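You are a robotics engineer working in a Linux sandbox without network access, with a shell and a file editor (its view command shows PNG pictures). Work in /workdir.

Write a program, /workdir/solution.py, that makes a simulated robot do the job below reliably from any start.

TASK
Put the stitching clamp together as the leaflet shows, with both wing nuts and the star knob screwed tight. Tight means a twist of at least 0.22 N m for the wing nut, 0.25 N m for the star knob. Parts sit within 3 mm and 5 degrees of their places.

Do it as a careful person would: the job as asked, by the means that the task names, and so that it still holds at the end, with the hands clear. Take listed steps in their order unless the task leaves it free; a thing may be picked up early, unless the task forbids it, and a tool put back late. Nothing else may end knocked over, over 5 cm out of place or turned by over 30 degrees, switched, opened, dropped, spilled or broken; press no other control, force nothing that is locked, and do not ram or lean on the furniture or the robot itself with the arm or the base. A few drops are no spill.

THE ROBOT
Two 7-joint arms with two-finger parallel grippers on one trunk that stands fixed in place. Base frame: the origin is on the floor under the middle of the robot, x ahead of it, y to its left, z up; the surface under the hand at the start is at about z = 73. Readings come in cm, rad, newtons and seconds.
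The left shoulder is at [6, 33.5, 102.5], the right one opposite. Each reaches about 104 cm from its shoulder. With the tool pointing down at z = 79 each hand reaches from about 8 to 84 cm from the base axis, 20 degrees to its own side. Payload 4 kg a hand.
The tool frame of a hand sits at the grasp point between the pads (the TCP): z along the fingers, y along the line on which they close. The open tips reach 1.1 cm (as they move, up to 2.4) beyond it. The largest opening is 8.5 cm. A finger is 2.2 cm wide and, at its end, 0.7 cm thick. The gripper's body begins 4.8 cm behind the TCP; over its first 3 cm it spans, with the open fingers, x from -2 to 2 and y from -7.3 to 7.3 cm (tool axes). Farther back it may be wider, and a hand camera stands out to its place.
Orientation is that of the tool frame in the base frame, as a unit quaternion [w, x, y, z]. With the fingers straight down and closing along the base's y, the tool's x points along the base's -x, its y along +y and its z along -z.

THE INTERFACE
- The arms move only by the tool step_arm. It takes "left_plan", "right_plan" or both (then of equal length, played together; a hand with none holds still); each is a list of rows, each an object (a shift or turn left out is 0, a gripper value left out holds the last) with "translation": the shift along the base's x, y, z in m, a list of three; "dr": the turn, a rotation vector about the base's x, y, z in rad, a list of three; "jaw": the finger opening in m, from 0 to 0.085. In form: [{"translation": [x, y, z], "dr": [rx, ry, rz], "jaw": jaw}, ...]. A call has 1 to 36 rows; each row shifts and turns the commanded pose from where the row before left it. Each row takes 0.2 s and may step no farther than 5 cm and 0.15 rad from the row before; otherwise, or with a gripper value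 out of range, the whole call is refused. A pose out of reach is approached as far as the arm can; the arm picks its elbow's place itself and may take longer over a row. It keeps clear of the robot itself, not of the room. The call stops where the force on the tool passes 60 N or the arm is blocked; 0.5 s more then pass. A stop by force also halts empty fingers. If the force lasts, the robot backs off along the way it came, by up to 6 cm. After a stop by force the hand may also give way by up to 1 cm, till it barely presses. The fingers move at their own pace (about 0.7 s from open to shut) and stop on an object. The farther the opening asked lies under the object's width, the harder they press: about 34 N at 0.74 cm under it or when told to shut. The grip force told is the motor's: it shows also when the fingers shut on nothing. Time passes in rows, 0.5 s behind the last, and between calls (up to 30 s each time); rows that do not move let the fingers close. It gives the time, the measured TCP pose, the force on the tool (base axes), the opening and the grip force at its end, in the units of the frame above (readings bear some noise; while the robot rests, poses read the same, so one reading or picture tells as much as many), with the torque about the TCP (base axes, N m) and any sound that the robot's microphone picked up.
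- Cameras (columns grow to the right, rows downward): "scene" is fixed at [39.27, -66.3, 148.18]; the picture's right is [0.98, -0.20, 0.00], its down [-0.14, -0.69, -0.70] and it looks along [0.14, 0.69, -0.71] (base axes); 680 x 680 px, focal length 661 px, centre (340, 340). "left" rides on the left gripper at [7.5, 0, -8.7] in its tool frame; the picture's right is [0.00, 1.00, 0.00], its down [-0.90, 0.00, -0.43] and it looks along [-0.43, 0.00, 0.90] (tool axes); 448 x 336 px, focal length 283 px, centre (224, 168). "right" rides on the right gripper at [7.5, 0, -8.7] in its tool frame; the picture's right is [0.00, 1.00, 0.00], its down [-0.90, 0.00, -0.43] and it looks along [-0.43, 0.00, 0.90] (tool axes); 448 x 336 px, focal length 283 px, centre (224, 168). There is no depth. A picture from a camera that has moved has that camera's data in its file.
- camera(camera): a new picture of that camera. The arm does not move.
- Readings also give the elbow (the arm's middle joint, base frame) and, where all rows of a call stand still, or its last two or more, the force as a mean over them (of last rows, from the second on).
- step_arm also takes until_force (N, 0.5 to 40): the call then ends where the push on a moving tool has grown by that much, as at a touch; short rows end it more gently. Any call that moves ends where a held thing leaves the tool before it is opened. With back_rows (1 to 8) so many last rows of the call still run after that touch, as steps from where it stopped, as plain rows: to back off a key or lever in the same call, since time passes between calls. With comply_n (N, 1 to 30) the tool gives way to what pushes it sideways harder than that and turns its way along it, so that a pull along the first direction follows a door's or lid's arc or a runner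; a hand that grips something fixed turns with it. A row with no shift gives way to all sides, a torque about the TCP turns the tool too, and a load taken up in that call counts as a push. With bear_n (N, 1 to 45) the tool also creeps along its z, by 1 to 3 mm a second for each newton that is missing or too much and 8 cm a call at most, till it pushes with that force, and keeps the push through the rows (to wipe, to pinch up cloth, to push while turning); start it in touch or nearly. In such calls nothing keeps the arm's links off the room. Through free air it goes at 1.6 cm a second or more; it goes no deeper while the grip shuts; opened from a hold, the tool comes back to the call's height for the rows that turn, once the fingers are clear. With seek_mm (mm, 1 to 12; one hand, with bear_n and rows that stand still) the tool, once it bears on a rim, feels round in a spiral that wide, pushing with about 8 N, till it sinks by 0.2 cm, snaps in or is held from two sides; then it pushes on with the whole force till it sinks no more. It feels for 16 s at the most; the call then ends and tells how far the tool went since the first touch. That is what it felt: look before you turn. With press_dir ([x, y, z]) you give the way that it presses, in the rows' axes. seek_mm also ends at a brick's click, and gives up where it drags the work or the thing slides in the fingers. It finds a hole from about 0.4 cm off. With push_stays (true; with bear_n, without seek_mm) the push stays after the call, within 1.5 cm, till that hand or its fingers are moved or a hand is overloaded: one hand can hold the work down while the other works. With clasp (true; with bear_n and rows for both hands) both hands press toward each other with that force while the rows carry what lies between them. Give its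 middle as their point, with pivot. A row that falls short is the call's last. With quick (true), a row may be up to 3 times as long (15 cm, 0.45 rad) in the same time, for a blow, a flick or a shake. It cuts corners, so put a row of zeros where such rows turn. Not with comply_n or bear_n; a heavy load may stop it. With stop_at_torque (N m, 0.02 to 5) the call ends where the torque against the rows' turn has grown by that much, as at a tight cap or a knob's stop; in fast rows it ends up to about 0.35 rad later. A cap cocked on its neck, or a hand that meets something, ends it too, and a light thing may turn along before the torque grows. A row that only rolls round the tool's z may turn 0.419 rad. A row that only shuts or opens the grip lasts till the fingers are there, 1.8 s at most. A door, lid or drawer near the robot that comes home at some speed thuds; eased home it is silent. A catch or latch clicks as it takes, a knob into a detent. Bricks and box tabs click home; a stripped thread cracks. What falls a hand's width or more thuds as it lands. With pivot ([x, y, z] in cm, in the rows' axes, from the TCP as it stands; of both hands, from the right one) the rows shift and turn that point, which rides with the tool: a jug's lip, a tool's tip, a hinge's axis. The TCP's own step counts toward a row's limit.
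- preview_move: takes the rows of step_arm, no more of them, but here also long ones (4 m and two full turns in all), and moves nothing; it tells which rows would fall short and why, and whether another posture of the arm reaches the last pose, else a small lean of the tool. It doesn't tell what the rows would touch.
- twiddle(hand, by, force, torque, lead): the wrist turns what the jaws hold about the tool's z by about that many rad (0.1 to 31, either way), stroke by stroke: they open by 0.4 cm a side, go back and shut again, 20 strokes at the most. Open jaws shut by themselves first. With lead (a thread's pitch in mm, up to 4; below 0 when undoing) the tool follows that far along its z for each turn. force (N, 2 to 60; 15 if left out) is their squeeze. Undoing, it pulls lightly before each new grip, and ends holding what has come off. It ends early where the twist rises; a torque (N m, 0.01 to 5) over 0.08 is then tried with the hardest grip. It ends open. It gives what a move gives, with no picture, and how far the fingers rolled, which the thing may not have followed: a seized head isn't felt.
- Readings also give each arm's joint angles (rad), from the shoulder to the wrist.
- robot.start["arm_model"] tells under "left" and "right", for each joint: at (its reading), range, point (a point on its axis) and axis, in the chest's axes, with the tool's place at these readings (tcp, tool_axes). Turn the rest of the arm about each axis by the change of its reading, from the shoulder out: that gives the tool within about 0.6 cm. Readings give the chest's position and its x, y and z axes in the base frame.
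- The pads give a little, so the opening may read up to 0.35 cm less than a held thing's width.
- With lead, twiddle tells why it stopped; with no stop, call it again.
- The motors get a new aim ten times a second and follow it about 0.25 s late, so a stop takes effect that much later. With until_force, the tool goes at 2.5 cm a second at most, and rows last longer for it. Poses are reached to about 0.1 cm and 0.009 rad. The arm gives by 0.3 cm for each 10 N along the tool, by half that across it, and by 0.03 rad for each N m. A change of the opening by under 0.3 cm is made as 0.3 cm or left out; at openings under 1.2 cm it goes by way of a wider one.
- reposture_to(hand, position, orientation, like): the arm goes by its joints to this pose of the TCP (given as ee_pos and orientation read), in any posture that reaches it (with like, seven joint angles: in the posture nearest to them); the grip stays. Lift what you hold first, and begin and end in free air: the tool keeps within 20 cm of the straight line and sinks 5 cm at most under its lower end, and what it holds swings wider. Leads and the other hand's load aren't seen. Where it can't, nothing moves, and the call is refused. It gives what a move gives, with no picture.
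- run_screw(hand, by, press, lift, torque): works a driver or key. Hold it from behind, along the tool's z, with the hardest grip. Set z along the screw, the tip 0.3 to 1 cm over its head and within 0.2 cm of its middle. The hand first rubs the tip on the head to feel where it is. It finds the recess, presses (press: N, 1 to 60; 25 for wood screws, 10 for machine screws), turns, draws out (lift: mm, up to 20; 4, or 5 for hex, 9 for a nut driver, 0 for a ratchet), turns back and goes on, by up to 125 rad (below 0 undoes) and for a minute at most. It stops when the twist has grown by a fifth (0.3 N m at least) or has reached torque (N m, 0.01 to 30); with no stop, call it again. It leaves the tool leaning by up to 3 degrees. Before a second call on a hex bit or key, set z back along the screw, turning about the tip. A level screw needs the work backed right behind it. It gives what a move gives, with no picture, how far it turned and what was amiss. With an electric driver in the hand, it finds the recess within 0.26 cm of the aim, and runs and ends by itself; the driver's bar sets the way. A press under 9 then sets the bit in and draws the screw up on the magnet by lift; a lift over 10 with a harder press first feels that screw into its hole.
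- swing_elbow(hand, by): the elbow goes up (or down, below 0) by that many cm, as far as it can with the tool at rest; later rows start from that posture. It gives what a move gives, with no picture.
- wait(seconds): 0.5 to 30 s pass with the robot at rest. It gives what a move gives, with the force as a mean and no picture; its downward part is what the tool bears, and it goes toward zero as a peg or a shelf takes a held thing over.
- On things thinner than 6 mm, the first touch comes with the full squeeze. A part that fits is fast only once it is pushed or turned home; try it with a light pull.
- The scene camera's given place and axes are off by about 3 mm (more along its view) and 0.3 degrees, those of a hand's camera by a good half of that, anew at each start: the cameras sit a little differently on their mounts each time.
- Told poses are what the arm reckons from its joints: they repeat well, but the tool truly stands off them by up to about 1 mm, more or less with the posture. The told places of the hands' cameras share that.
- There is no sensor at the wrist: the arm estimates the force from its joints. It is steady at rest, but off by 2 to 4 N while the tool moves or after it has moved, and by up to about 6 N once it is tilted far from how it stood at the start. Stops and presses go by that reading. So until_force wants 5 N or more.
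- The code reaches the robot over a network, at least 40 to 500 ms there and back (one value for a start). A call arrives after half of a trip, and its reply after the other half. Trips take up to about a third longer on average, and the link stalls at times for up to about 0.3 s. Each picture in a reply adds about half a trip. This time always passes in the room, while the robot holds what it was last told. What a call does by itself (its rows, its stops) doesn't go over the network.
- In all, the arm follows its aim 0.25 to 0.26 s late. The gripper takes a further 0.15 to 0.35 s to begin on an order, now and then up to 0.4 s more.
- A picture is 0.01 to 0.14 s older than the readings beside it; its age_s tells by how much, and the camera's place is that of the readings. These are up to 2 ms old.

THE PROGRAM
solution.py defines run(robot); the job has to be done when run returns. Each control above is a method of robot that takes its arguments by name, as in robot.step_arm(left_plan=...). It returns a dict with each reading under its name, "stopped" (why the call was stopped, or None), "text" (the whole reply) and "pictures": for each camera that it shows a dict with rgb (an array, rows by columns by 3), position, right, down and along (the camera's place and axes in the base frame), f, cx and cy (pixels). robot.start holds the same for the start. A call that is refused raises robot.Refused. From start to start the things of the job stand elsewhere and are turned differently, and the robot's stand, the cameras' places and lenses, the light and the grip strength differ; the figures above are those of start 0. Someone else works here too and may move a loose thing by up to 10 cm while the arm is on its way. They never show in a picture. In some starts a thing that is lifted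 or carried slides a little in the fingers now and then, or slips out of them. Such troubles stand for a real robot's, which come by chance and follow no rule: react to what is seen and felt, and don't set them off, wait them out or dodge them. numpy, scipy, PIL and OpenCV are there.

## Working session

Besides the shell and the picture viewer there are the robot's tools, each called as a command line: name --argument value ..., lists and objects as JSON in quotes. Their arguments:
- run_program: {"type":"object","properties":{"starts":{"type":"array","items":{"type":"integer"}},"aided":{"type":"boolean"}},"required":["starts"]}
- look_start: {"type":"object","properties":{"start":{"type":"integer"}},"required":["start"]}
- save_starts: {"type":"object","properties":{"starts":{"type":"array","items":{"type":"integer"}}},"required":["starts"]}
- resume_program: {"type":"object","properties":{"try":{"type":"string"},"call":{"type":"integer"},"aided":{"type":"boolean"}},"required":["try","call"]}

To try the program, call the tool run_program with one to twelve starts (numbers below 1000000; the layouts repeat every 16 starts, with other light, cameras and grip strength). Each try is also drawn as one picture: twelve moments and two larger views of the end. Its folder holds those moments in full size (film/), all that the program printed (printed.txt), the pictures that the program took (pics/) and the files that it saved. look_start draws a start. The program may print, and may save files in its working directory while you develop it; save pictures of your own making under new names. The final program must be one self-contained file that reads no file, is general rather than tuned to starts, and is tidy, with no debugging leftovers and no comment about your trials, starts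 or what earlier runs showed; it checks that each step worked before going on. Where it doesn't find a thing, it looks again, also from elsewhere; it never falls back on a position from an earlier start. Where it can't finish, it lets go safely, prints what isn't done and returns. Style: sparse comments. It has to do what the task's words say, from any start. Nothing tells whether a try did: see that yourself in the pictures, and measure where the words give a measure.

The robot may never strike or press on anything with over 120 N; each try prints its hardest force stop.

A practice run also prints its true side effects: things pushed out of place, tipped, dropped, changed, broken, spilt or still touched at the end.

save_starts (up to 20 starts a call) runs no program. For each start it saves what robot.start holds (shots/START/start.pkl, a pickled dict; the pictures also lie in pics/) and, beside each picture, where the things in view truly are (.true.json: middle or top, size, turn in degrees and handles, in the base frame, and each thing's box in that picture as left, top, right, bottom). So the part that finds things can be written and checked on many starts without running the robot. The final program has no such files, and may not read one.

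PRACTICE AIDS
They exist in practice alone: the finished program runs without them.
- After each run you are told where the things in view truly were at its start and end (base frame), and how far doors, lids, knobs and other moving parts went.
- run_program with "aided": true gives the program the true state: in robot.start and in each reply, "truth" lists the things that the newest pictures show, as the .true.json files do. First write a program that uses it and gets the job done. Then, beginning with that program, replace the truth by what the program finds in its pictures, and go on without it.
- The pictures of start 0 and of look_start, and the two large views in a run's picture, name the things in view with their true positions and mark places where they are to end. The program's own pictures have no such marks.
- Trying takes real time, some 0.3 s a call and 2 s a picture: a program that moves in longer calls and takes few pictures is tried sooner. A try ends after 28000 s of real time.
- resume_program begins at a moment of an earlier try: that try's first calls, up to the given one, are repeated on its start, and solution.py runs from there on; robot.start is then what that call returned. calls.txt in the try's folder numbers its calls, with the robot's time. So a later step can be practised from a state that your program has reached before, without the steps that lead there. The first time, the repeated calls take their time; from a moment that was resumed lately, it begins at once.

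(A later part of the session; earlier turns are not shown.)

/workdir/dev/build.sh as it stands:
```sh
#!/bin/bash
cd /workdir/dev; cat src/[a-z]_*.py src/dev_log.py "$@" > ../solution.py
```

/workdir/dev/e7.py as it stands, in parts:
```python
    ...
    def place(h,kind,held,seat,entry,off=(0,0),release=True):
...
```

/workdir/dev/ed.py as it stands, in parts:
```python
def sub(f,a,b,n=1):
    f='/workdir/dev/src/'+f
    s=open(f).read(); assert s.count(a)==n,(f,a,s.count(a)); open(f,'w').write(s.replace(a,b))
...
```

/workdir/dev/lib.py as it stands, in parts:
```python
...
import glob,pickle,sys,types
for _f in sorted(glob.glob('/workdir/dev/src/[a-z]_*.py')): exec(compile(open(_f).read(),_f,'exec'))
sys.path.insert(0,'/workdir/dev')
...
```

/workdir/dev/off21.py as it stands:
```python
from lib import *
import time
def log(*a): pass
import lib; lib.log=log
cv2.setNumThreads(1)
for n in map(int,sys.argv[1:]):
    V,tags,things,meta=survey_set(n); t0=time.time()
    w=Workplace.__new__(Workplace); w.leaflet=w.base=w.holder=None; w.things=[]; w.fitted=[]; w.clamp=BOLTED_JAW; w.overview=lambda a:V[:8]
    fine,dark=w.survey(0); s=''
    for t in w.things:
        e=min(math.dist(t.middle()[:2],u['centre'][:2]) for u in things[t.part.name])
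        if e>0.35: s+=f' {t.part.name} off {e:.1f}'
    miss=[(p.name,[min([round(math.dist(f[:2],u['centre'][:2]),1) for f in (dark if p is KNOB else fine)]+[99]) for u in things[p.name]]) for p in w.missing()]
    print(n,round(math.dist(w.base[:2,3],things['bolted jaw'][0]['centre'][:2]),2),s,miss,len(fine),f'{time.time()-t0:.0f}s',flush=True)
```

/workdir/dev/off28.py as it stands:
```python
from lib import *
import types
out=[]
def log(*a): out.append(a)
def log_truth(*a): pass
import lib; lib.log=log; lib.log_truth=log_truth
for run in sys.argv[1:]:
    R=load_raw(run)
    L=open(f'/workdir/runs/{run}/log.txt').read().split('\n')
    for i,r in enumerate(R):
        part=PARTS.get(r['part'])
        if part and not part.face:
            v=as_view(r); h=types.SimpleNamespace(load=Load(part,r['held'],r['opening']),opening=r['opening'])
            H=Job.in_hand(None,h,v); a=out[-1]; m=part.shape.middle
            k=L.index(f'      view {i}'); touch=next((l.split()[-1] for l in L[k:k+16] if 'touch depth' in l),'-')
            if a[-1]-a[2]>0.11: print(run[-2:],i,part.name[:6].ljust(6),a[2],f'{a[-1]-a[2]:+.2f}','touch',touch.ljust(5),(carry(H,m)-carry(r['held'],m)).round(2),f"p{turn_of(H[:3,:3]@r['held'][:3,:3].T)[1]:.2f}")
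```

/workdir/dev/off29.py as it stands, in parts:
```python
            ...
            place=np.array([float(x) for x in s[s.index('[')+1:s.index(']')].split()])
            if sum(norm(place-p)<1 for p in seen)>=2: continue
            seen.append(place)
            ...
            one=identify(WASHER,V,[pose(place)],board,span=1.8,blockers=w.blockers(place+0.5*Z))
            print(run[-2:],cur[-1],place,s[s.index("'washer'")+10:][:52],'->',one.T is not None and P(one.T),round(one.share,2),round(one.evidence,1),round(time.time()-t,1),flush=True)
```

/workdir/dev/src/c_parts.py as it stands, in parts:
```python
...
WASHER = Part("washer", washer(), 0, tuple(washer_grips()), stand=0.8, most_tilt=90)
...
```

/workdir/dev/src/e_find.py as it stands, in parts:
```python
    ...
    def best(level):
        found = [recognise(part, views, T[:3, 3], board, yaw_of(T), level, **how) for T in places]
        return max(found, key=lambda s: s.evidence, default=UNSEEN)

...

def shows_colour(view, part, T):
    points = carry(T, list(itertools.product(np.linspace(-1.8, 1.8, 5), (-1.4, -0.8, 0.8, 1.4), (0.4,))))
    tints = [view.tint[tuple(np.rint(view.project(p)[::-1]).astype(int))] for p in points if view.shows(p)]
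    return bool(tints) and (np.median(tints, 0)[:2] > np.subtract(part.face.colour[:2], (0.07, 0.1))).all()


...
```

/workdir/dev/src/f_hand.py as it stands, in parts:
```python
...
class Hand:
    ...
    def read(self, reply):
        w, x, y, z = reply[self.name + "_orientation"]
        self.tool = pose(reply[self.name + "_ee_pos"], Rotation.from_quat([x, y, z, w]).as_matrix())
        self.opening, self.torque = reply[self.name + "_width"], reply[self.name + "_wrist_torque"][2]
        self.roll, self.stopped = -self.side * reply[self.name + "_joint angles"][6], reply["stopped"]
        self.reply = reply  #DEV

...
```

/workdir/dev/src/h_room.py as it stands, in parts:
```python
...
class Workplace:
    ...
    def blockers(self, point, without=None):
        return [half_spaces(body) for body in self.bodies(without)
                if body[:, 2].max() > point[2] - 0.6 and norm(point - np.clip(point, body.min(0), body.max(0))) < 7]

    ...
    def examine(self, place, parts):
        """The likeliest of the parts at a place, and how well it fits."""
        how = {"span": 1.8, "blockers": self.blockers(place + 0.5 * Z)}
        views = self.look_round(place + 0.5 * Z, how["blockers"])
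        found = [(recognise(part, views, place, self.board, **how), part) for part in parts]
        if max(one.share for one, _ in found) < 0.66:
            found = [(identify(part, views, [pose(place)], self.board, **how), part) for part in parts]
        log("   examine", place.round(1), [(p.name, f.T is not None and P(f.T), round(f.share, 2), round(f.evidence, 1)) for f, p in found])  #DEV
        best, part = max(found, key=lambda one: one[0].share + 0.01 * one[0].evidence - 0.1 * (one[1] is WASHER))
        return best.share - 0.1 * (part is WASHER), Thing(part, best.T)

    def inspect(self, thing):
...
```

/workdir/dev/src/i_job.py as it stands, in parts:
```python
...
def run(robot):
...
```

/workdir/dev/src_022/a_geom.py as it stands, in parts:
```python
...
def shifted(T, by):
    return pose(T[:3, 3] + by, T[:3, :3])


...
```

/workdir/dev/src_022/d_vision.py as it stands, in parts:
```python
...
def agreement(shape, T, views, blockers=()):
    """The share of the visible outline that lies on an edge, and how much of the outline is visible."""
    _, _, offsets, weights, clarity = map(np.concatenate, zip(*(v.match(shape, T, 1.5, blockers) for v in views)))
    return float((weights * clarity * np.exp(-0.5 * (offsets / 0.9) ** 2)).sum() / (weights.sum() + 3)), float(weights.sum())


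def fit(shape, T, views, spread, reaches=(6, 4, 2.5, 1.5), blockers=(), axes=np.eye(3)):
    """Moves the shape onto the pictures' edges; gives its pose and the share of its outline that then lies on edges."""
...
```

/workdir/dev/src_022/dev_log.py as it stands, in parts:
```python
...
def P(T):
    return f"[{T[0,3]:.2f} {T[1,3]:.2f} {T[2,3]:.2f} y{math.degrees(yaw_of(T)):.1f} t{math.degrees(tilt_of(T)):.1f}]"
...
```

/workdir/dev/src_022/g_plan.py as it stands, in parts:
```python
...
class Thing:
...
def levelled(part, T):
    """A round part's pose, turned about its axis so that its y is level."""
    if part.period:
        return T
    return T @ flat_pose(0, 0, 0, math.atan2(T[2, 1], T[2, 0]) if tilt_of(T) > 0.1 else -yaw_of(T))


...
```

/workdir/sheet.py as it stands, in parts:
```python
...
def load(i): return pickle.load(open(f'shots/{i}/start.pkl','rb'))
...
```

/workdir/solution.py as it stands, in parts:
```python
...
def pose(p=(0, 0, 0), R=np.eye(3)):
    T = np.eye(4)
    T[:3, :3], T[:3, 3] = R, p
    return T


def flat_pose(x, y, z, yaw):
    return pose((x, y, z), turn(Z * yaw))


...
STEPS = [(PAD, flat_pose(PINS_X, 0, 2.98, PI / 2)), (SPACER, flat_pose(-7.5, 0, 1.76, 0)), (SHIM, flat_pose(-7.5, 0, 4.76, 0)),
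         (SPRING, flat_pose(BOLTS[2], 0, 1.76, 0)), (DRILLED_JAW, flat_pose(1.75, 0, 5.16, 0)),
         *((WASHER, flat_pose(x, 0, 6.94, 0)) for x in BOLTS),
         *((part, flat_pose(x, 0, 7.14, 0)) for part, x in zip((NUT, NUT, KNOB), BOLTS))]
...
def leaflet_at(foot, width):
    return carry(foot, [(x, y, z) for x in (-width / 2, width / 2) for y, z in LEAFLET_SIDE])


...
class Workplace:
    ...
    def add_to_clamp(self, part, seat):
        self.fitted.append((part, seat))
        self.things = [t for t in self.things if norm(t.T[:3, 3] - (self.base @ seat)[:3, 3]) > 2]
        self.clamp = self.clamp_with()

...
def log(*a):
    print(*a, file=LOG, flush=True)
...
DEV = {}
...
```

```bash
cd /workdir/dev; export OMP_NUM_THREADS=1 OPENBLAS_NUM_THREADS=1; python3 - <<'E'
s=open('off29.py').read()
s=s.replace("            print(run[-2:]","""            B=w.blockers(place+0.5*Z); T=levelled(WASHER,one.T) if one.T is not None else None
            if T is None or one.share<0.5 and place[2]<81: continue
            sh=[fit(WASHER.shape,shifted(T,T[:3,1]*d),V,(0.01,0.01,0.01,0.01,0.01,0.01),(2,1.5),B)[1] for d in (-1.2,1.2)]
            per=[round(agreement(WASHER.shape,T,[v],B)[0],2) for v in V]; ln=agreement(WASHER.shape,T,V,B)[1]*0.15/3
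            print(run[-2:],cur[-1],place,P(T),round(one.share,2),round(one.evidence,1),np.round(sh,2),per,round(ln,1),flush=True)
            if 0: print(run[-2:]""").replace(">=2: continue",">=3: continue")
open('off30.py','w').write(s)
E
python3 off30.py 022_start33 > /tmp/a33.txt & python3 off30.py 022_start45 022_start47 > /tmp/a45.txt; wait; cat /tmp/a33.txt /tmp/a45.txt
```

```text
33 78 [50.2 19.  76.3] [49.38 20.68 75.33 y179.2 t89.3] 0.57 1.6 [0.43 0.61] [0.41, 0.46, 0.81] 5.8
33 81 [48.  36.3 74.5] [48.10 37.49 75.66 y-89.9 t65.3] 0.53 1.8 [0.49 0.54] [0.36, 0.64, 0.8] 7.9
33 84 [47.4 27.1 74.5] [46.87 27.96 75.42 y179.8 t93.2] 0.51 1.0 [0.3  0.52] [0.49, 0.39, 0.76] 4.7
33 87 [54.2 19.4 76.3] [54.68 20.37 75.27 y-0.8 t87.4] 0.55 0.9 [0.6  0.41] [0.58, 0.41, 0.71] 3.6
33 93 [ 34.  -29.3  74.5] [33.35 -27.48 75.37 y179.0 t86.4] 0.55 1.4 [0.6  0.51] [0.82, 0.28, 0.72] 5.6
33 99 [ 38.  -27.6  74.9] [38.80 -29.08 75.37 y89.7 t68.3] 0.52 1.5 [0.52 0.61] [0.76, 0.69, 0.34] 7.0
33 127 [ 54.9 -11.8  74.5] [52.93 -12.04 75.46 y-90.6 t60.8] 0.65 1.4 [0.68 0.26] [0.85, 0.5, 0.45] 4.0
33 161 [44.2 15.4 74.5] [43.78 14.76 75.82 y177.8 t89.7] 0.62 2.5 [0.34 0.32] [0.79, 0.42, 0.78] 7.8
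33 164 [ 60.9 -29.6  74.5] [62.62 -29.48 73.96 y176.8 t96.8] 0.55 1.8 [0.45 0.58] [0.75, 0.38, 0.57] 7.2
33 173 [54.2 19.5 76.3] [54.71 20.77 75.37 y-0.7 t87.7] 0.61 1.2 [0.68 0.33] [0.6, 0.65, 0.59] 3.9
33 201 [ 54.2 -11.7  74.5] [52.44 -12.04 75.49 y-89.9 t60.7] 0.61 1.1 [0.66 0.52] [0.85, 0.56, 0.0] 3.6
33 204 [ 53.8 -11.8  79.8] [54.01 -10.90 75.62 y-4.8 t99.1] 0.67 1.7 [0.66 0.58] [0.0, 0.85, 0.51] 4.6
33 207 [ 61.7 -30.1  74.5] [61.17 -30.80 74.08 y-98.8 t97.6] 0.53 1.6 [0.33 0.42] [0.65, 0.67, 0.26] 6.9
33 210 [ 34.  -29.5  74.5] [34.86 -29.13 75.41 y89.9 t73.2] 0.58 2.0 [0.58 0.37] [0.85, 0.79, 0.26] 6.9
33 238 [ 50.7 -12.4  74.5] [50.65 -12.36 75.71 y88.8 t87.5] 0.53 1.7 [0.53 0.28] [0.57, 0.81, 0.33] 7.3
33 247 [50.3 19.  76.3] [49.76 20.91 75.31 y-0.4 t88.4] 0.52 1.0 [0.56 0.3 ] [0.39, 0.59, 0.69] 4.8
33 253 [55.5 19.  74.5] [54.46 20.25 75.57 y-0.2 t93.5] 0.51 1.2 [0.36 0.54] [0.86, 0.34, 0.34] 5.8
33 256 [54.  19.5 76.3] [55.04 17.91 77.57 y-150.0 t90.1] 0.53 1.6 [0.33 0.33] [0.82, 0.34, 0.51] 6.9
33 281 [34.6 38.5 74.5] [34.57 39.44 74.16 y88.0 t82.7] 0.56 1.3 [0.54 0.26] [0.21, 0.8, 0.66] 5.1
33 287 [54.1 21.7 76.3] [54.47 20.88 75.45 y-179.9 t84.4] 0.61 1.8 [0.31 0.65] [0.63, 0.44, 0.82] 5.8
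33 293 [ 54.4 -12.   74.5] [53.02 -12.74 75.89 y-82.7 t88.9] 0.54 1.2 [0.39 0.3 ] [0.48, 0.66, 0.52] 4.9
33 296 [ 33.2 -29.5  74.5] [32.36 -29.36 74.10 y178.4 t86.8] 0.67 2.0 [0.69 0.37] [0.85, 0.34, 0.82] 5.4
33 324 [ 60.7 -29.6  74.5] [62.27 -28.95 74.19 y-1.0 t90.3] 0.58 1.9 [0.49 0.54] [0.75, 0.65, 0.26] 6.6
45 140 [51.1  4.8 81.4] [51.25 5.55 82.59 y2.5 t82.6] 0.56 1.8 [0.23 0.24] [0.58, 0.58, 0.6] 6.9
45 146 [42.5  5.1 74.5] [40.50 5.54 75.65 y87.8 t91.4] 0.57 1.4 [0.63 0.55] [0.35, 0.85, 0.62] 5.2
45 149 [54.9 23.8 74.5] [54.04 22.73 75.75 y-2.6 t94.6] 0.62 1.6 [0.54 0.68] [0.46, 0.91, 0.16] 5.0
45 152 [53.8 24.9 76.3] [52.52 24.46 77.41 y86.6 t73.2] 0.55 1.0 [0.46 0.57] [0.35, 0.8, 0.0] 4.3
45 180 [53.9 27.2 76.3] [54.05 25.48 75.52 y0.9 t93.1] 0.51 0.8 [0.37 0.55] [0.24, 0.51, 0.71] 4.0
45 183 [52.3 -6.6 74.5] [50.38 -6.92 75.65 y-93.4 t73.5] 0.61 1.1 [0.61 0.44] [0.68, 0.68, 0.0] 3.5
45 192 [51.4  5.5 81.4] [50.98 5.56 82.47 y-178.8 t83.2] 0.65 2.5 [0.34 0.34] [0.89, 0.56, 0.53] 7.4
45 220 [43.7 20.3 74.5] [42.21 21.03 75.72 y-92.0 t89.7] 0.6 1.7 [0.65 0.37] [0.41, 0.85, 0.61] 5.8
45 232 [51.   4.8 81.4] [51.39 5.59 82.59 y-179.0 t96.7] 0.69 2.7 [0.31 0.37] [0.83, 0.59, 0.7] 6.7
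45 235 [53.7 24.9 76.3] [54.07 26.19 75.32 y-3.7 t93.0] 0.52 0.9 [0.27 0.54] [0.44, 0.49, 0.71] 4.1
45 244 [ 35.8 -21.9  74.9] [34.43 -23.86 75.39 y-93.1 t84.6] 0.59 2.2 [0.64 0.64] [0.34, 0.71, 0.86] 7.6
45 266 [48.  41.6 74.5] [47.61 42.48 75.59 y90.1 t74.8] 0.51 1.3 [0.3  0.27] [0.63, 0.65, 0.36] 6.4
45 272 [42.8  4.9 74.5] [41.35 5.51 75.67 y87.9 t90.6] 0.56 1.4 [0.63 0.35] [0.37, 0.81, 0.62] 5.3
45 275 [53.7 25.2 76.3] [54.51 26.13 75.46 y-3.6 t89.7] 0.58 1.6 [0.63 0.36] [0.46, 0.37, 0.85] 5.7
47 66 [ 68.1 -14.2  74.5] [67.73 -14.16 73.95 y1.0 t69.0] 0.56 1.4 [0.37 0.6 ] [0.59, 0.83, 0.3] 5.4
47 72 [ 64.5 -11.7  81.4] [64.64 -10.57 82.29 y-30.5 t46.9] 0.67 3.5 [0.19 0.2 ] [0.77, 0.64, 0.67] 9.5
47 81 [50.5 31.1 74.5] [50.76 32.45 75.72 y-88.4 t68.3] 0.54 1.5 [0.53 0.53] [0.32, 0.76, 0.85] 6.4
47 84 [48.4 -5.9 74.5] [46.67 -7.01 75.76 y92.1 t92.1] 0.6 1.6 [0.53 0.4 ] [0.42, 0.81, 0.57] 5.4
```

```bash
cd /workdir/dev; export OMP_NUM_THREADS=1 OPENBLAS_NUM_THREADS=1; cat > e_.py <<'E'
from ed import *
sub('e_find.py',"def shows_colour(",'''def certainty(part, found, views, blockers):
    """A washer's outline also fits corners and straight edges, but only in part and not from every side."""
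    if part is not WASHER or found.T is None:
        return found.share
    shares, lengths = np.transpose([agreement(part.shape, found.T, [view], blockers) for view in views])
    return min([found.share, *shares[lengths > 10]]) * min(1, lengths.mean() / 43)


def shows_colour(''')
sub('h_room.py',"""        best, part = max(found, key=lambda one: one[0].share + 0.01 * one[0].evidence - 0.1 * (one[1] is WASHER))
        return best.share - 0.1 * (part is WASHER), Thing(part, best.T)
""","""        best, part = max(found, key=lambda one: one[0].share + 0.01 * one[0].evidence - 0.1 * (one[1] is WASHER))
        return certainty(part, best, views, how["blockers"]), Thing(part, best.T)
""")
E
python3 e_.py
python3 - <<'E'
s=open('off29.py').read()
s=s.replace("            print(run[-2:]","""            c=certainty(WASHER,one,V,w.blockers(place+0.5*Z))
            if c>0.36: print(round(c,2),run[-2:]""").replace(">=2: continue",">=3: continue")
open('off30.py','w').write(s)
E
python3 off30.py 022_start33 022_start32 022_start35 022_start37 022_start39 > /tmp/a33.txt & python3 off30.py 022_start4{1,2,3,5,6,7} > /tmp/a45.txt; wait; cat /tmp/a33.txt /tmp/a45.txt | sort -r
sed -i 's/w.fitted=\[\];/w.fitted=[]; w.todo=list(STEPS);/' off21.py; python3 off21.py 0 1 2 3 4 5 6 7 > /tmp/a1.txt & python3 off21.py 8 9 10 11 12 13 14 15 > /tmp/a2.txt; wait; cat /tmp/a1.txt /tmp/a2.txt
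```

```text
0.9 35 107 [58.2  6.9 74.5] '[58.17 6.99 74.50 y0.0 t0.0]', 0.94, 6.5)] -> [58.17 6.99 74.50 y0.0 t0.0] 0.94 6.5 0.3
0.65 47 72 [ 64.5 -11.7  81.4] '[64.47 -10.67 81.44 y-0.0 t0.0]', 0.39, 0.9)] -> [64.64 -10.57 82.29 y6.7 t46.9] 0.67 3.5 1.4
0.6 45 232 [51.   4.8 81.4] '[49.24 3.02 74.50 y0.0 t0.0]', 0.0, -0.0)] -> [51.39 5.59 82.59 y170.2 t96.7] 0.69 2.7 1.5
0.56 45 140 [51.1  4.8 81.4] '[49.29 3.02 74.50 y-0.1 t0.0]', 0.07, -0.2)] -> [51.25 5.55 82.59 y7.2 t82.6] 0.56 1.8 1.4
0.53 45 192 [51.4  5.5 81.4] '[50.69 5.51 81.44 y0.0 t0.0]', 0.34, 0.4)] -> [50.98 5.56 82.47 y-22.6 t83.2] 0.65 2.5 1.4
0.42 33 287 [54.1 21.7 76.3] '[53.85 21.23 75.44 y-0.8 t42.8]', 0.29, -0.0)] -> [54.47 20.88 75.45 y-33.8 t84.4] 0.61 1.8 1.6
0.4 33 161 [44.2 15.4 74.5] '[43.30 15.07 74.50 y0.0 t0.0]', 0.39, 0.5)] -> [43.78 14.76 75.82 y86.8 t89.7] 0.62 2.5 1.4
0.38 33 164 [ 60.9 -29.6  74.5] '[59.44 -30.52 73.68 y0.4 t45.8]', 0.5, 1.1)] -> [62.62 -29.48 73.96 y105.4 t96.8] 0.55 1.8 1.2
0.37 45 220 [43.7 20.3 74.5] '[42.69 20.66 75.21 y-1.5 t32.5]', 0.42, 0.6)] -> [42.21 21.03 75.72 y-2.0 t89.7] 0.6 1.7 1.4
0.37 33 78 [50.2 19.  76.3] '[50.80 18.00 76.26 y-0.2 t0.0]', 0.18, -0.3)] -> [49.38 20.68 75.33 y20.4 t89.3] 0.57 1.6 1.4
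0.36 33 204 [ 53.8 -11.8  79.8] '[53.06 -12.52 75.21 y1.7 t33.6]', 0.4, 0.6)] -> [54.01 -10.90 75.62 y176.4 t99.1] 0.67 1.7 1.4Traceback (most recent call last):
  File "/workdir/dev/off21.py", line 7, in <module>
    V,tags,things,meta=survey_set(n); t0=time.time()
                       ~~~~~~~~~~^^^
  File "/workdir/dev/lib.py", line 39, in survey_set
    folder=glob.glob(f'/workdir/runs/0[01][09]_start{n}')[0]
           ~~~~~~~~~~~~~~~~~~~~~~~~~~~~~~~~~~~~~~~~~~~~~~^^^
IndexError: list index out of range
Traceback (most recent call last):
  File "/workdir/dev/off21.py", line 7, in <module>
    V,tags,things,meta=survey_set(n); t0=time.time()
                       ~~~~~~~~~~^^^
  File "/workdir/dev/lib.py", line 39, in survey_set
    folder=glob.glob(f'/workdir/runs/0[01][09]_start{n}')[0]
           ~~~~~~~~~~~~~~~~~~~~~~~~~~~~~~~~~~~~~~~~~~~~~~^^^
IndexError: list index out of range
```

```bash
cd /workdir/dev; export OMP_NUM_THREADS=1 OPENBLAS_NUM_THREADS=1; ls -d ../runs/0[01][09]_* | sed 's/.*start//' | paste -sd' '; python3 off21.py 16 17 18 19 20 21 22 23 > /tmp/a1.txt & python3 off21.py 24 25 26 27 28 29 30 31 > /tmp/a2.txt; wait; cat /tmp/a1.txt /tmp/a2.txt; sed -i "s/k=L.index(f'      view {i}')/k=L.index(f'      view {i}') if f'      view {i}' in L else 0/" off28.py; python3 off28.py $(cd ../runs; ls -d 022_* 020_*) 2>&1 | tail -70
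```

```text
16 17 18 19 20 21 22 23 24 25 26 27 28 29 30 31 4 7 9
16 0.05  [('spring', [0.7])] 22 15s
17 0.11  [('star knob', [0.3])] 17 14s
18 0.05  [] 24 16s
19 0.12  [('spring', [0.2])] 17 18s
20 0.05  [] 24 16s
21 0.08  [('spring', [0.4]), ('wing nut', [0.3, 0.2])] 19 15s
22 0.08  [('spring', [0.2]), ('wing nut', [0.7, 0.1])] 24 29s
23 0.06  [] 24 17s
24 0.03  [('spring', [0.4])] 14 13s
25 0.16  [('spring', [0.6]), ('wing nut', [0.4, 0.1])] 24 16s
26 0.07  [] 24 23s
27 0.09  [('spring', [0.1])] 24 17s
28 0.18  [('star knob', [0.2])] 24 16s
29 0.05  [('star knob', [0.1])] 24 16s
30 0.08  [] 20 14s
31 0.08  [('spring', [0.4])] 24 17s
t6 146 star k 0.49 +0.17 touch 0.24  [-0.04 -0.    0.  ] p0.00
t6 147 star k 0.49 +0.15 touch 0.24  [-0.03  0.    0.  ] p0.00
37 139 star k 0.56 +0.13 touch 0.22  [ 0.04 -0.    0.  ] p0.00
39 121 star k 0.46 +0.21 touch -0.04 [-0.1  -0.    0.47] p0.00
39 122 star k 0.48 +0.21 touch -0.04 [-0.1  -0.    0.47] p0.00
39 123 star k 0.44 +0.23 touch -0.25 [-0.15 -0.01  0.4 ] p-0.00
39 124 star k 0.49 +0.19 touch -0.25 [-0.14 -0.01  0.39] p-0.00
42 82 spring 0.64 +0.13 touch 0.58  [0.02 0.01 0.  ] p-0.00
45 124 washer 0.49 +0.23 touch 0.28  [-0.05 -0.02 -0.1 ] p-0.20
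45 125 washer 0.59 +0.17 touch 0.28  [-0.1  -0.01 -0.  ] p-0.00
45 126 washer 0.41 +0.25 touch 0.36  [-0.04 -0.02 -0.08] p-0.23
45 127 washer 0.53 +0.20 touch 0.36  [-0.05 -0.01 -0.07] p-0.21
47 230 star k 0.31 +0.41 touch -0.41 [-0.11  0.    0.6 ] p-0.00
47 231 star k 0.34 +0.35 touch -0.41 [-0.05  0.01  0.82] p-0.00
47 232 star k 0.35 +0.17 touch -     [-0.04 -0.   -0.  ] p0.00
47 233 star k 0.31 +0.41 touch -     [-0.05 -0.    0.9 ] p-0.00
47 264 star k 0.53 +0.18 touch -0.34 [-0.02  0.    0.  ] p0.00
47 265 star k 0.31 +0.37 touch -0.34 [-0.09 -0.01  0.6 ] p-0.00
```

```bash
cd /workdir; for p in "33 554.6" "45 818.7" "44 388.5" "47 1001.9"; do set -- $p; awk -v t=$2 '{d=$2-t; if (d<0) d=-d; if (d<2.5) print}' runs/022_start$1/calls.txt; echo; done; head -3 runs/022_start33/calls.txt; ls shots | head -50 | paste -sd' '; cat dev/p1.py dev/p2.py
```

```text
331 554.6 s step_arm
332 554.8 s camera

426 817.2 s step_arm
427 818.7 s step_arm
428 820.6 s step_arm

228 388.5 s step_arm
229 389.9 s step_arm

509 1001.9 s step_arm
510 1002.2 s camera

1 5.0 s step_arm
2 8.6 s reposture_to
3 13.2 s step_arm
0 1 10 11 12 13 14 15 2 3 4 5 6 7 8 9
DEV["turn"] = 6.0
SEED = 0
DROPS = {0: (0,3,6,9), 7: (1,4,5,10), 9: (2,3,7,8), 11: (0,1,5,9), 14: (2,4,6,10), 4: (0,1,2,4), 1: (3,5,8,10)}
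```

save_starts --starts '[33,44,45,47]'

```text
shots/33: start.pkl, pics/000_scene.true.json, pics/000_right.true.json, pics/000_left.true.json
shots/44: start.pkl, pics/000_scene.true.json, pics/000_right.true.json, pics/000_left.true.json
shots/45: start.pkl, pics/000_scene.true.json, pics/000_right.true.json, pics/000_left.true.json
shots/47: start.pkl, pics/000_scene.true.json, pics/000_right.true.json, pics/000_left.true.json
```

```bash
cd /workdir/dev; for n in 33 44 45 47; do grep -h "SURVEY\|leaflet" ../runs/022_start$n/log.txt | head -2; done; cat > resume.py <<'E'
import re
CASES = {554: (33, 7), 818: (45, 7), 388: (44, 4), 1001: (47, 8)}
_Job = Job
def Job(robot):
    now = robot.start
    n, done = CASES[min(CASES, key=lambda t: abs(t - now["clock"]))]
    class Proxy:
        start = pickle.load(open(f"/workdir/shots/{n}/start.pkl", "rb"))
        def __getattr__(self, k): return getattr(robot, k)
    job = _Job(Proxy())
    for h in job.hands:
        h.read(now); h.aim = h.tool
    L = open(f"/workdir/runs/022_start{n}/log.txt").read().split("\n")
    f = [float(x) for x in re.findall(r"-?\d+\.\d+", next(l for l in L if "SURVEY" in l))]
    job.board, job.base = flat_pose(*f[:3], math.radians(f[3])), flat_pose(*f[6:9], math.radians(f[9]))
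    a, b = np.reshape([float(x) for x in re.findall(r"-?\d+\.\d+", next(l for l in L if "leaflet" in l))], (2, 2))
    job.leaflet = leaflet_at(job.board @ flat_pose(*(a + b) / 2, -1.5, math.atan2(*(b - a)[::-1])) @ pose((0, 0.9, 0)), 45)
    for step in STEPS[:done]:
        job.add_to_clamp(*step)
    DEV["steps"] = done + 1
    return job
DEV["turn"] = 6
E
./build.sh resume.py; python3 -c "import ast;ast.parse(open('/workdir/solution.py').read())"
```

```text
SURVEY board [47.86 4.32 74.50 y-90.7 t0.0] 0.89 base [51.86 4.97 74.50 y-90.7 t0.1] 0.84
   leaflet [[-15.3, 18.3], [29.7, 19.1]]
SURVEY board [52.46 -5.42 74.50 y-89.9 t0.0] 0.7 base [64.22 -10.30 74.50 y93.7 t0.2] 0.89
   leaflet [[-19.1, 21.9], [25.6, 17.6]]
SURVEY board [46.74 9.65 74.50 y-92.6 t0.0] 0.84 base [50.75 10.29 74.50 y-92.7 t0.1] 0.77
   leaflet [[-22.6, 16.4], [21.4, 25.8]]
SURVEY board [51.78 -0.85 74.50 y-88.6 t0.0] 0.73 base [64.70 0.14 74.50 y89.9 t0.1] 0.85
   leaflet [[-13.5, 17.9], [31.5, 17.9]]
```

resume_program --try "022_start44" --call 228

```text
start 44: the program ran to its end; ended at 623 s after 97 calls; force stops 0; side effects: none; picture: runs/024_start44/film.png
truly, at the start (base frame, cm): bolted clamp jaw middle [64.3, -10.3, 78.6], turned 94.0 degrees; spacer block middle [66.3, 26.2, 76.0], turned 139.0 degrees; leather shim middle [52.0, 22.1, 75.5], turned -90.0 degrees; jaw pad middle [43.0, 22.1, 75.5], turned -90.0 degrees; clamp spring middle [39.8, -15.4, 76.2], turned 144.0 degrees; drilled clamp jaw middle [45.5, -4.4, 77.0], turned -90.0 degrees; clamp washer middle [43.0, -26.4, 75.4], turned -90.0 degrees; clamp washer middle [43.0, -31.9, 75.4], turned -90.0 degrees; clamp washer middle [43.0, -37.4, 75.4], turned -90.0 degrees; wing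 nut middle [54.5, -24.7, 75.5], turned 17.0 degrees; wing nut middle [56.8, -41.2, 74.0], turned 163.0 degrees; star knob middle [36.0, -27.7, 74.5], turned -103.0 degrees; stitching clamp work board middle [52.5, -5.4, 74.9], turned -90.0 degrees
truly, at the end (base frame, cm): bolted clamp jaw middle [64.0, -10.4, 78.6], turned 92.0 degrees; spacer block middle [64.2, -17.9, 77.8], turned 92.0 degrees; leather shim middle [64.2, -17.9, 79.5], turned -88.0 degrees; jaw pad middle [63.5, 4.6, 77.7], turned -178.0 degrees; clamp spring middle [63.9, -5.7, 78.0], turned -123.0 degrees; drilled clamp jaw middle [63.9, -8.6, 79.8], turned 92.0 degrees; clamp washer middle [43.0, -26.4, 75.4], turned -90.0 degrees; clamp washer middle [43.0, -31.9, 75.4], turned -90.0 degrees; clamp washer middle [43.0, -37.4, 75.4], turned -90.0 degrees; wing nut middle [54.5, -24.7, 75.5], turned 17.0 degrees; wing nut middle [56.8, -41.2, 74.0], turned 163.0 degrees; star knob middle [36.0, -27.7, 74.5], turned -103.0 degrees
Not done: washer, washer, washer, wing nut, wing nut, star knob
```

```bash
cd /workdir; dev/brief.sh 024_start44 | cut -c1-700
```

```text
== 024_start44
 drilled jaw 0: EX [ 36.2 -27.9 74.5] [(star knob, [36.75 -27.15 73.59 y-3.6 t47.2], 0.7, 6.8)] i0.81t3.5 DRAG[-0. -9.  0.] i0.29t9.8 id0.79t3.6 DRAG[-0. -9.  0.] i0.42t5.4 id0.8t4.1 DRAG[-0. -9.  0.] i0.46t3.8 id0.86t3.5 way(2.4,r,p0.0,0) ll0.89 b0.82 d0.57 L0.1 b0.81 S[-0.03 -0.01 0.03 y0.1 t0.3] 0.9
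     END 5 real 980
```

resume_program --try "022_start33" --call 331

```text
start 33: the program ran to its end; ended at 811 s after 142 calls; force stops 0; side effects: none; picture: runs/025_start33/film.png
truly, at the start (base frame, cm): bolted clamp jaw middle [51.9, 4.8, 78.6], turned -91.0 degrees; spacer block middle [56.7, 31.5, 76.0], turned -89.0 degrees; leather shim middle [47.7, 31.7, 75.5], turned -91.0 degrees; jaw pad middle [38.7, 31.8, 75.5], turned -91.0 degrees; clamp spring middle [35.5, -2.3, 76.2], turned -135.0 degrees; drilled clamp jaw middle [40.9, 5.2, 77.0], turned -91.0 degrees; clamp washer middle [38.1, -16.7, 75.4], turned -91.0 degrees; clamp washer middle [38.0, -22.2, 75.4], turned -91.0 degrees; clamp washer middle [37.9, -27.7, 75.4], turned -91.0 degrees; wing nut middle [43.2, -25.0, 75.5], turned -136.0 degrees; wing nut middle [47.2, 1.9, 75.5], turned 88.0 degrees; star knob middle [53.6, -33.4, 74.4], turned 167.0 degrees; stitching clamp work board middle [47.9, 4.1, 74.9], turned -91.0 degrees; stitching clamp leaflet middle [76.7, -3.2, 86.3], turned -90.0 degrees
truly, at the end (base frame, cm): bolted clamp jaw middle [51.9, 4.8, 78.6], turned -91.0 degrees; spacer block middle [52.0, 12.3, 77.8], turned -90.0 degrees; leather shim middle [52.0, 12.3, 79.5], turned -91.0 degrees; jaw pad middle [51.7, -10.2, 77.7], turned 0.0 degrees; drilled clamp jaw middle [51.9, 3.0, 79.8], turned -91.0 degrees; clamp washer middle [52.0, 15.6, 81.6], turned -125.0 degrees; clamp washer middle [52.0, 9.1, 81.6], turned 27.0 degrees; clamp washer middle [51.9, 0.1, 81.6], turned 138.0 degrees; wing nut middle [43.2, -25.0, 75.5], turned -136.0 degrees; wing nut middle [47.2, 1.9, 75.5], turned 88.0 degrees; star knob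 middle [53.6, -33.4, 74.4], turned 167.0 degrees
Not done: wing nut, wing nut, star knob
```

resume_program --try "022_start45" --call 427

```text
start 45: the program ran to its end; ended at 1063 s after 122 calls; force stops 0; side effects: none; picture: runs/026_start45/film.png
truly, at the start (base frame, cm): bolted clamp jaw middle [50.8, 10.3, 78.6], turned -93.0 degrees; spacer block middle [61.9, 42.8, 76.0], turned -100.0 degrees; leather shim middle [47.5, 37.2, 75.5], turned -93.0 degrees; jaw pad middle [38.5, 37.6, 75.5], turned -93.0 degrees; clamp spring middle [44.1, -7.5, 76.2], turned 161.0 degrees; drilled clamp jaw middle [39.8, 11.0, 77.0], turned -93.0 degrees; clamp washer middle [36.3, -10.8, 75.4], turned -93.0 degrees; clamp washer middle [36.1, -16.3, 75.4], turned -93.0 degrees; clamp washer middle [35.8, -21.8, 75.4], turned -93.0 degrees; wing nut middle [59.9, -13.1, 75.5], turned 9.0 degrees; wing nut middle [31.9, -4.5, 75.5], turned 83.0 degrees; star knob middle [61.4, -25.6, 74.8], turned 125.0 degrees; stitching clamp work board middle [46.8, 9.7, 74.9], turned -93.0 degrees; stitching clamp leaflet middle [77.9, 11.1, 86.3], turned -81.0 degrees
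truly, at the end (base frame, cm): bolted clamp jaw middle [50.9, 10.3, 78.6], turned -93.0 degrees; spacer block middle [51.4, 17.7, 77.8], turned -93.0 degrees; leather shim middle [51.3, 17.7, 79.5], turned -93.0 degrees; jaw pad middle [50.1, -4.6, 77.7], turned -3.0 degrees; drilled clamp jaw middle [50.9, 8.5, 79.8], turned -93.0 degrees; clamp washer middle [51.5, 21.0, 81.6], turned 176.0 degrees; clamp washer middle [50.7, 5.6, 81.6], turned -80.0 degrees; clamp washer middle [51.1, 14.5, 81.6], turned 24.0 degrees; wing nut middle [59.9, -13.1, 75.5], turned 9.0 degrees; wing nut middle [31.9, -4.5, 75.5], turned 83.0 degrees; star knob middle [61.4, -25.6, 74.8], turned 125.0 degrees
Not done: wing nut, wing nut, star knob
```

resume_program --try "022_start47" --call 509

```text
start 47: the program ran to its end; ended at 1487 s after 239 calls; force stops 0; side effects: none; picture: runs/027_start47/film.png
truly, at the start (base frame, cm): bolted clamp jaw middle [64.7, 0.2, 78.6], turned 90.0 degrees; spacer block middle [54.6, 8.2, 76.0], turned 90.0 degrees; leather shim middle [50.5, 26.7, 75.5], turned -88.0 degrees; jaw pad middle [41.5, 26.4, 75.5], turned -88.0 degrees; clamp spring middle [60.4, -26.4, 76.2], turned -20.0 degrees; drilled clamp jaw middle [44.7, 0.0, 77.0], turned -88.0 degrees; clamp washer middle [42.8, -22.0, 75.4], turned -88.0 degrees; clamp washer middle [43.0, -27.5, 75.4], turned -88.0 degrees; clamp washer middle [43.1, -33.0, 75.4], turned -88.0 degrees; wing nut middle [56.9, -10.1, 75.5], turned 164.0 degrees; wing nut middle [48.4, -32.8, 75.5], turned 145.0 degrees; star knob middle [60.6, -32.8, 75.7], turned -47.0 degrees; stitching clamp work board middle [51.8, -0.8, 74.9], turned -88.0 degrees
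truly, at the end (base frame, cm): bolted clamp jaw middle [64.7, -0.2, 78.6], turned 90.0 degrees; spacer block middle [64.7, -7.8, 77.8], turned -90.0 degrees; leather shim middle [64.7, -7.7, 79.5], turned -91.0 degrees; jaw pad middle [64.7, 14.8, 77.7], turned 0.0 degrees; drilled clamp jaw middle [64.8, 1.5, 79.8], turned 90.0 degrees; clamp washer middle [64.8, 4.5, 81.6], turned 129.0 degrees; clamp washer middle [64.8, -11.0, 81.6], turned 158.0 degrees; clamp washer middle [64.8, -4.5, 81.6], turned -2.0 degrees; wing nut middle [56.9, -10.1, 75.5], turned 164.0 degrees; wing nut middle [64.8, -10.9, 83.2], turned -67.0 degrees; star knob middle [60.6, -32.8, 75.7], turned -47.0 degrees
wing nut: its washer has come off
Not done: wing nut, star knob
```

```bash
cd /workdir; dev/brief.sh 025_start33 026_start45 027_start47 | cut -c1-1500 | sed 's/ EX \[\([^]]*\)\] \[(washer, \[[^]]*t\([0-9.]*\)\], \([0-9.]*\),[^)]*)\]/ EX(\1 t\2 \3)/g'
```

```text
== 025_start33
 washer 0: EX [ 53.2 -33.5 74.5] [(star knob, [53.91 -32.42 73.47 y38.1 t46.0], 0.74, 7.7)] EX(43.8 -0.6 74.5 t89.3 0.47) EX(47.9 9.3 74.5 t93.1 0.65) EX(28.8 19.3 74.5 t87.1 0.36) EX( 33.5 -29.5 74.5 t98.5 0.42) EX( 28.4 -13.7 74.5 t81.5 0.51) EX( 54.7 -12. 74.5 t75.4 0.59) EX( 60.7 -29.6 74.5 t84.1 0.6) EX( 38.1 -16.6 74.9 t60.1 0.35) EX( 38. -22.1 74.9 t58.2 0.34) EX( 38. -27.6 74.9 t68.2 0.58) i0.69t90.0 way(20.7,l,p-1.25,0) ll0.79 i0.72t90.2 way(3.2,l,p1.0,0) ll0.81 b0.7 d0.55 L0.66 b0.78 S[0.01 -0.02 -0.05 y0.0 t0.3] 0.86
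     END 8 real 1234
== 026_start45
 washer 0: EX [ 61.4 -25.5 74.5] [(star knob, [60.23 -25.47 74.27 y48.9 t64.0], 0.66, 6.0)] EX(42.8 4.9 74.5 t90.2 0.43) EX( 30.9 -23.9 74.5 t75.6 0.52) EX(55.2 24.1 74.5 t92.1 0.48) EX(43. 21.1 74.5 t89.6 0.41) EX(34.3 44.3 74.5 t79.0 0.54) EX(51.4 5. 81.4 t78.6 0.51) EX(53.8 24.9 76.3 t63.9 0.58) EX( 36.3 -10.8 74.9 t57.7 0.33) EX( 36. -16.3 74.9 t58.6 0.35) EX( 35.8 -21.8 74.9 t57.1 0.37) i0.48t79.1 id0.61t95.3 way(3.6,l,p-1.0,0) ll0.66 b0.61 d0.51 L0.69 b0.75 S[-0.05 0.01 0.02 y-0.0 t0.3] 0.86
     END 8 real 1640
== 027_start47
 wing nut 0: b0.84 S[-0.04 0.05 -0.13 y-0.0 t0.0] 0.26
     TROUBLE its washer has come off
1061.5 washer 1: b0.79 S[-0.06 0.03 -0.03 y-0.0 t0.0] 0.24 EX( 64.7 -11.8 81.4 t95.0 0.62) EX( 62.7 -14.3 76.3 t68.9 0.52) EX(67.1 16.3 74.5 t0.0 0.0) EX(48.2 -5.9 74.5 t89.8 0.59) EX(37. 32.8 74.5 t63.1 0.5) EX( 38.4 -35.4 74.5 t74.7 0.45) EX(47.8 9.8 74.5 t88.3 0.58) EX( 42.8 -22.1 74.9 t57.3 0.35) EX( 42.9 -27.6 74.9 t61.6 0.33) EX( 43.1 -33.1 74.9 t66.2 0.58) i0.68t90.8 id0.68t90.8 DRAG[-5.8 -6.9  0. ] i0.12t84.2 id0.8t0.0 way(4.5,r,p-0.25,0) ll0.79 !stopped in row 3 (right hand): the held thing left the tool; MISSED i0.83 way(4.5,r,p-0.25,0) ll0.74 b0.69 d0.12 c0.01 c0.22 L-0.08 b0.74 S[-0.04 -0.06 0.00 y-0.0 t0.2] 0.83
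1352.3 wing nut 0: b0.75 S[-0.03 -0.03 0.00 y0.0 t0.0] 0.82 i0.72 way(1.7,r,p0.0,0) ll0.79 b0.74 d0.25 L0.63 b0.78 S[0.01 -0.07 0.62 y162.1 t0.2] 0.76
     END 9 real 2584
```

```bash
cd /workdir/dev; cat > final.py <<'E'
import glob,re
out=[]
for f in sorted(glob.glob('/workdir/dev/src/[a-z]_*.py')):
    for l in open(f):
        if l.rstrip().endswith('#DEV'): continue
        out.append(l.replace('#FINAL ',''))
open('/workdir/dev/final_solution.py','w').write(''.join(out))
E
python3 final.py; wc final_solution.py; awk 'length>120' final_solution.py | wc -l; awk 'length>130' final_solution.py | wc -l; python3 -m pyflakes final_solution.py 2>&1 | head; grep -n "log(\|DEV\|keep(" final_solution.py; awk 'length>120 {print FNR": "$0}' final_solution.py
```

```text
 1770 11726 92203 final_solution.py
53
14
python3.13: No module named pyflakes
399:    light = np.log(cv2.GaussianBlur(rgb.astype(np.float32), (0, 0), 1.0) + 1)
271:     return s.ring(circle(0.5), 3.36, 1, 0.6).ring(circle(0.5), 0.1, -1, 0.6).blocks(at_height(circle(0.68), 0).tolist() + [Z]).done()
309:         yield Grip(0, 2.35, 0.1 - 0.4 * cos - 0.5 * abs(sin), 0.15, 0, 0.6 * sin - 0.5 * np.sign(sin) * cos, pitches=(pitch,))
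320: SPACER = Part("spacer", plate(12.5, 5, 3, 0.35, 0.45, 3.25), PI, plate_grips(1.0, 0.9), Face((0.62, 0.05, -0.7), 12.5, 5, 2.6))
321: SHIM = Part("shim", plate(12.5, 5, 0.4, 0.38, 0.45, 3.25), PI, plate_grips(-0.45, 0.57), Face((0.76, 0.32, 0), 12.5, 5, 1.0),
325: NUT = Part("wing nut", wing_nut(), PI, (*(Grip(yaw, 1.52, 0.25, 0.45, 2.4 * abs(yaw), skew=yaw) for yaw in (0, 0.5, -0.5)),
327:                                         Grip(0, 0.31, 1.05, 0.55, 5, 1.4), Grip(0, 0.31, 1.05, 0.55, 5, -1.4)), threaded=True)
328: KNOB = Part("star knob", star_knob(), PI / 3, (Grip(0, 4.0, 1.1, 0.6), Grip(PI / 6, 4.35, 1.1, 0.6, 1.2)), threaded=True)
331: STEPS = [(PAD, flat_pose(PINS_X, 0, 2.98, PI / 2)), (SPACER, flat_pose(-7.5, 0, 1.76, 0)), (SHIM, flat_pose(-7.5, 0, 4.76, 0)),
369:               (-1.6, 1.6, half, half + 3.3, tip - 6.5, tip - 4.2), (-2.0, 2.0, half, 6.4 + 0.13 * opening, -9.6, tip - 6.2)]
371:     return np.array(boxes + [(-2, 2, -4.2, 4.2, -10, -4.8), (-4, 4, -4, 4, -34, -9.8), (-5.7, -3, -2.5, 2.5, -12.5, -8.1),
416:         self.tint = tint - (np.median(tint[self.green], 0) if self.green.sum() > 2000 else np.float32([-0.28, 0.1, 4.55]))
432:         return self.holds(self.project(point), 8) and not hidden_by(self.fingers, np.array([point]), self.camera[:3, 3])[0]
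523:     return float((weights * clarity * np.exp(-0.5 * (offsets / 0.9) ** 2)).sum() / (weights.sum() + 3)), float(weights.sum())
531:         points, gain, offsets, weights, clarity = map(np.concatenate, zip(*(v.match(shape, T, reach, blockers) for v in views)))
551:             box_corners(23, 24, 9.6, 10.6, 0, 1.2), *(box_corners(x - 0.5, x + 0.5, -10, -9, 0, 0.75) for x in (21, 26.5, 32))]
647:     dark = [np.clip((-0.1 - v.tint[..., 2]) / 0.25, 0, 1) * (v.tint[..., 0] > 0.15) * (v.tint[..., 1] < 0.05) for v in views]
648:     plan = plan_of(views, [np.clip((v.tint[..., 0] - 0.05) / 0.15, 0, 1) for v in views], frame, xs, ys, levels[0] + 1.2, covers)
746:     places = [board @ flat_pose(x, y, above, yaw) for _, x, y, yaw in oblongs(plan, xs, ys, length, width, yaws, 6 if length > 20 else 3)]
789:         self.mount = inverse(fit(OPEN_FINGERS, np.eye(4), [View(picture, MOUNT)], spread, (12, 9, 6, 4, 2.5, 1.5))[0]) @ MOUNT
800:         """The tool's lean and yaw; with the elbow up, the yaw in mid-range of the last joint, the reach and the wrist's bend."""
842:             poses += [pose(here + shift * t, oriented(start.lean + (end.lean - start.lean) * t, yaw0 + (yaw1 - yaw0) * t))
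904:             self.read(self.robot.reposture_to(hand=self.name, position=self.aim[:3, 3].tolist(), orientation=[w, x, y, z], like=like))
981:     for grip, play, yaw in itertools.product(part.grips, (2.0, 1.0), np.arange(0, 2 * PI - 0.01, min(part.period, PI) or PI / 6)):
983:             pad_middle = turn(Z * yaw * (not part.period)) @ (grip.along, 0, grip.tips + abs(math.cos(pitch)) + abs(math.sin(pitch)))
984:             T = pose(pad_middle, turn(Z * (grip.yaw + yaw)) @ turn(Y * pitch) @ DOWN) @ pose(Z * (1 - finger_reach(grip.width)))
1027:         return cost + grasp.cost + lift + 2 * abs(tool[2, 1]), grasp._replace(T=inverse(T) @ tool, grounded=lift > 0 >= grip.tips)
1030:         poses = [T, T @ pose(Z * 2 * self.part.shape.middle[2], turn(Y * PI))][:1 + (not self.part.period and tilt_of(T) > 1.2)]
1031:         found = [(*self.take(hand, grasp, T), hand, T) for T in poses for hand in self.hands for grasp in grasps_of(self.part)]
1045:             others = [turned(tool, self.seat[:3, 3], -Z * a) for a in (1, 2, 3, self.SCREW_START)] if part.threaded else []
1077:         """Ways to put the part down where it can be taken to its seat, or at least be stood up: (cost, hand, pose, grasp, new pose)."""
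1091:         plain = [(hand, grasp) for hand in self.hands for grasp in grasps_of(self.part) if grasp.opening > grasp.grip.width + 1.5]
1093:         righting = [(3 * abs(grasp.pitch), hand, grasp) for hand, grasp in plain if 0.5 < abs(grasp.pitch) < 1.3 and not grasp.grip.skew]
1126:         edges = [(0, 0)] + [(sign * pitch, sign * x) for sign in (-1, 1) for pitch, x in ((0, 0.9), (0.25, 1.1), (0.5, 1.1))]
1136:         """Ways to slide the part with shut fingers, from behind or by pressing on it: (cost, hand, the tool's pose, shift)."""
1172:         self.things = [t for t in self.things if t.part is not part or norm((inverse(self.base @ seat) @ t.T)[:3, 3]) > 2]
1232:         for (out, up), roll in itertools.product(((0, 0), (-4, 0), (4, 0), (-8, 0), (0, 5), (8, 5), (-13, 2)), np.arange(-6, 7) * 0.4):
1237:                 cost = hand.strain(T) + relief.tightness(T, gripper_cloud(WIDEST)) + 0.1 * (abs(out) + up) + 0.4 * hand.parked
1312:         self.add_things([Thing(part, s.T) for s, part in sorted(found, key=lambda one: -one[0].evidence) if s.share > 0.66] + earlier)
1339:         """Looks closely for the small parts that are still missing: at new spots first, and first round the given place."""
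1341:             return sum(norm((place - old)[:2]) < 1.5 for old in self.stale), near is not None and norm((place - near)[:2]) > 14
1348:                 known = self.taken(place, 3) or any(norm(place - other) < 2.2 for other in fixtures * (not on_posts) + tried)
1372:         found = sighting(part, fit(part.shape, thing.T, views, freedom(part, thing.T), blockers=blockers)[0], views, blockers)
1378:             found = max(found, identify(part, views, feet, self.board, span=2.0, blockers=blockers), key=lambda s: s.share)
1421:             way = self.first_in_reach(planner.direct_ways(thing.T), thing, lambda yaw: planner.seat @ flat_pose(0, 0, 0, yaw))
1463:             now, later = (Planner(self.hands, thing.part, Relief(self.bodies(thing) + more), seat) for more in ([], stack))
1464:             if (np.abs(carry(inverse(self.base), thing.middle())[:2]) < (22, 10)).all() and later.ease(thing) > now.ease(thing) + 2:
1469:         back = pose(-Z * (2.5 + finger_reach(grip.width) - carry(inverse(grasp.T), part.shape.hull * [abs(grasp.pitch) < 0.1 or not part.face, 1, 1])[:, 2].min()))
1535:             options = [shifted(hover, (hover[:3, 1] * sign * aside * share + hover[:3, 0] * ahead) * [1, 1, 0]) for share in (1, 0.6, 0.2)]
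1587:         poses = [shifted(turned(hand.aim, axis, -Z * a), -Z * a * THREAD_PITCH / (2 * PI)) for a in np.linspace(0, Planner.SCREW_START, 29)]
1606:                             reaches=(4, 2.5, 1.5), blockers=[half_spaces(body) for body in self.clamp.shape.at(base) + beside])
1615:         for (holder, turner), (end, x, z), lean in itertools.product((self.hands, self.hands[::-1]), ((1, 13.5, 6.6), (-1, -12, 7)), (0.7, 0.5)):
1621:                 ways.append((cost + holder.strain(hold) + relief.tightness(hold, gripper_cloud(7)) - lean + 10 * crossed, holder, turner, hold))
1738:                 self.things = [t for t in self.things if t.part is not part or not part.face] + [Thing(part, self.base @ T)]
```

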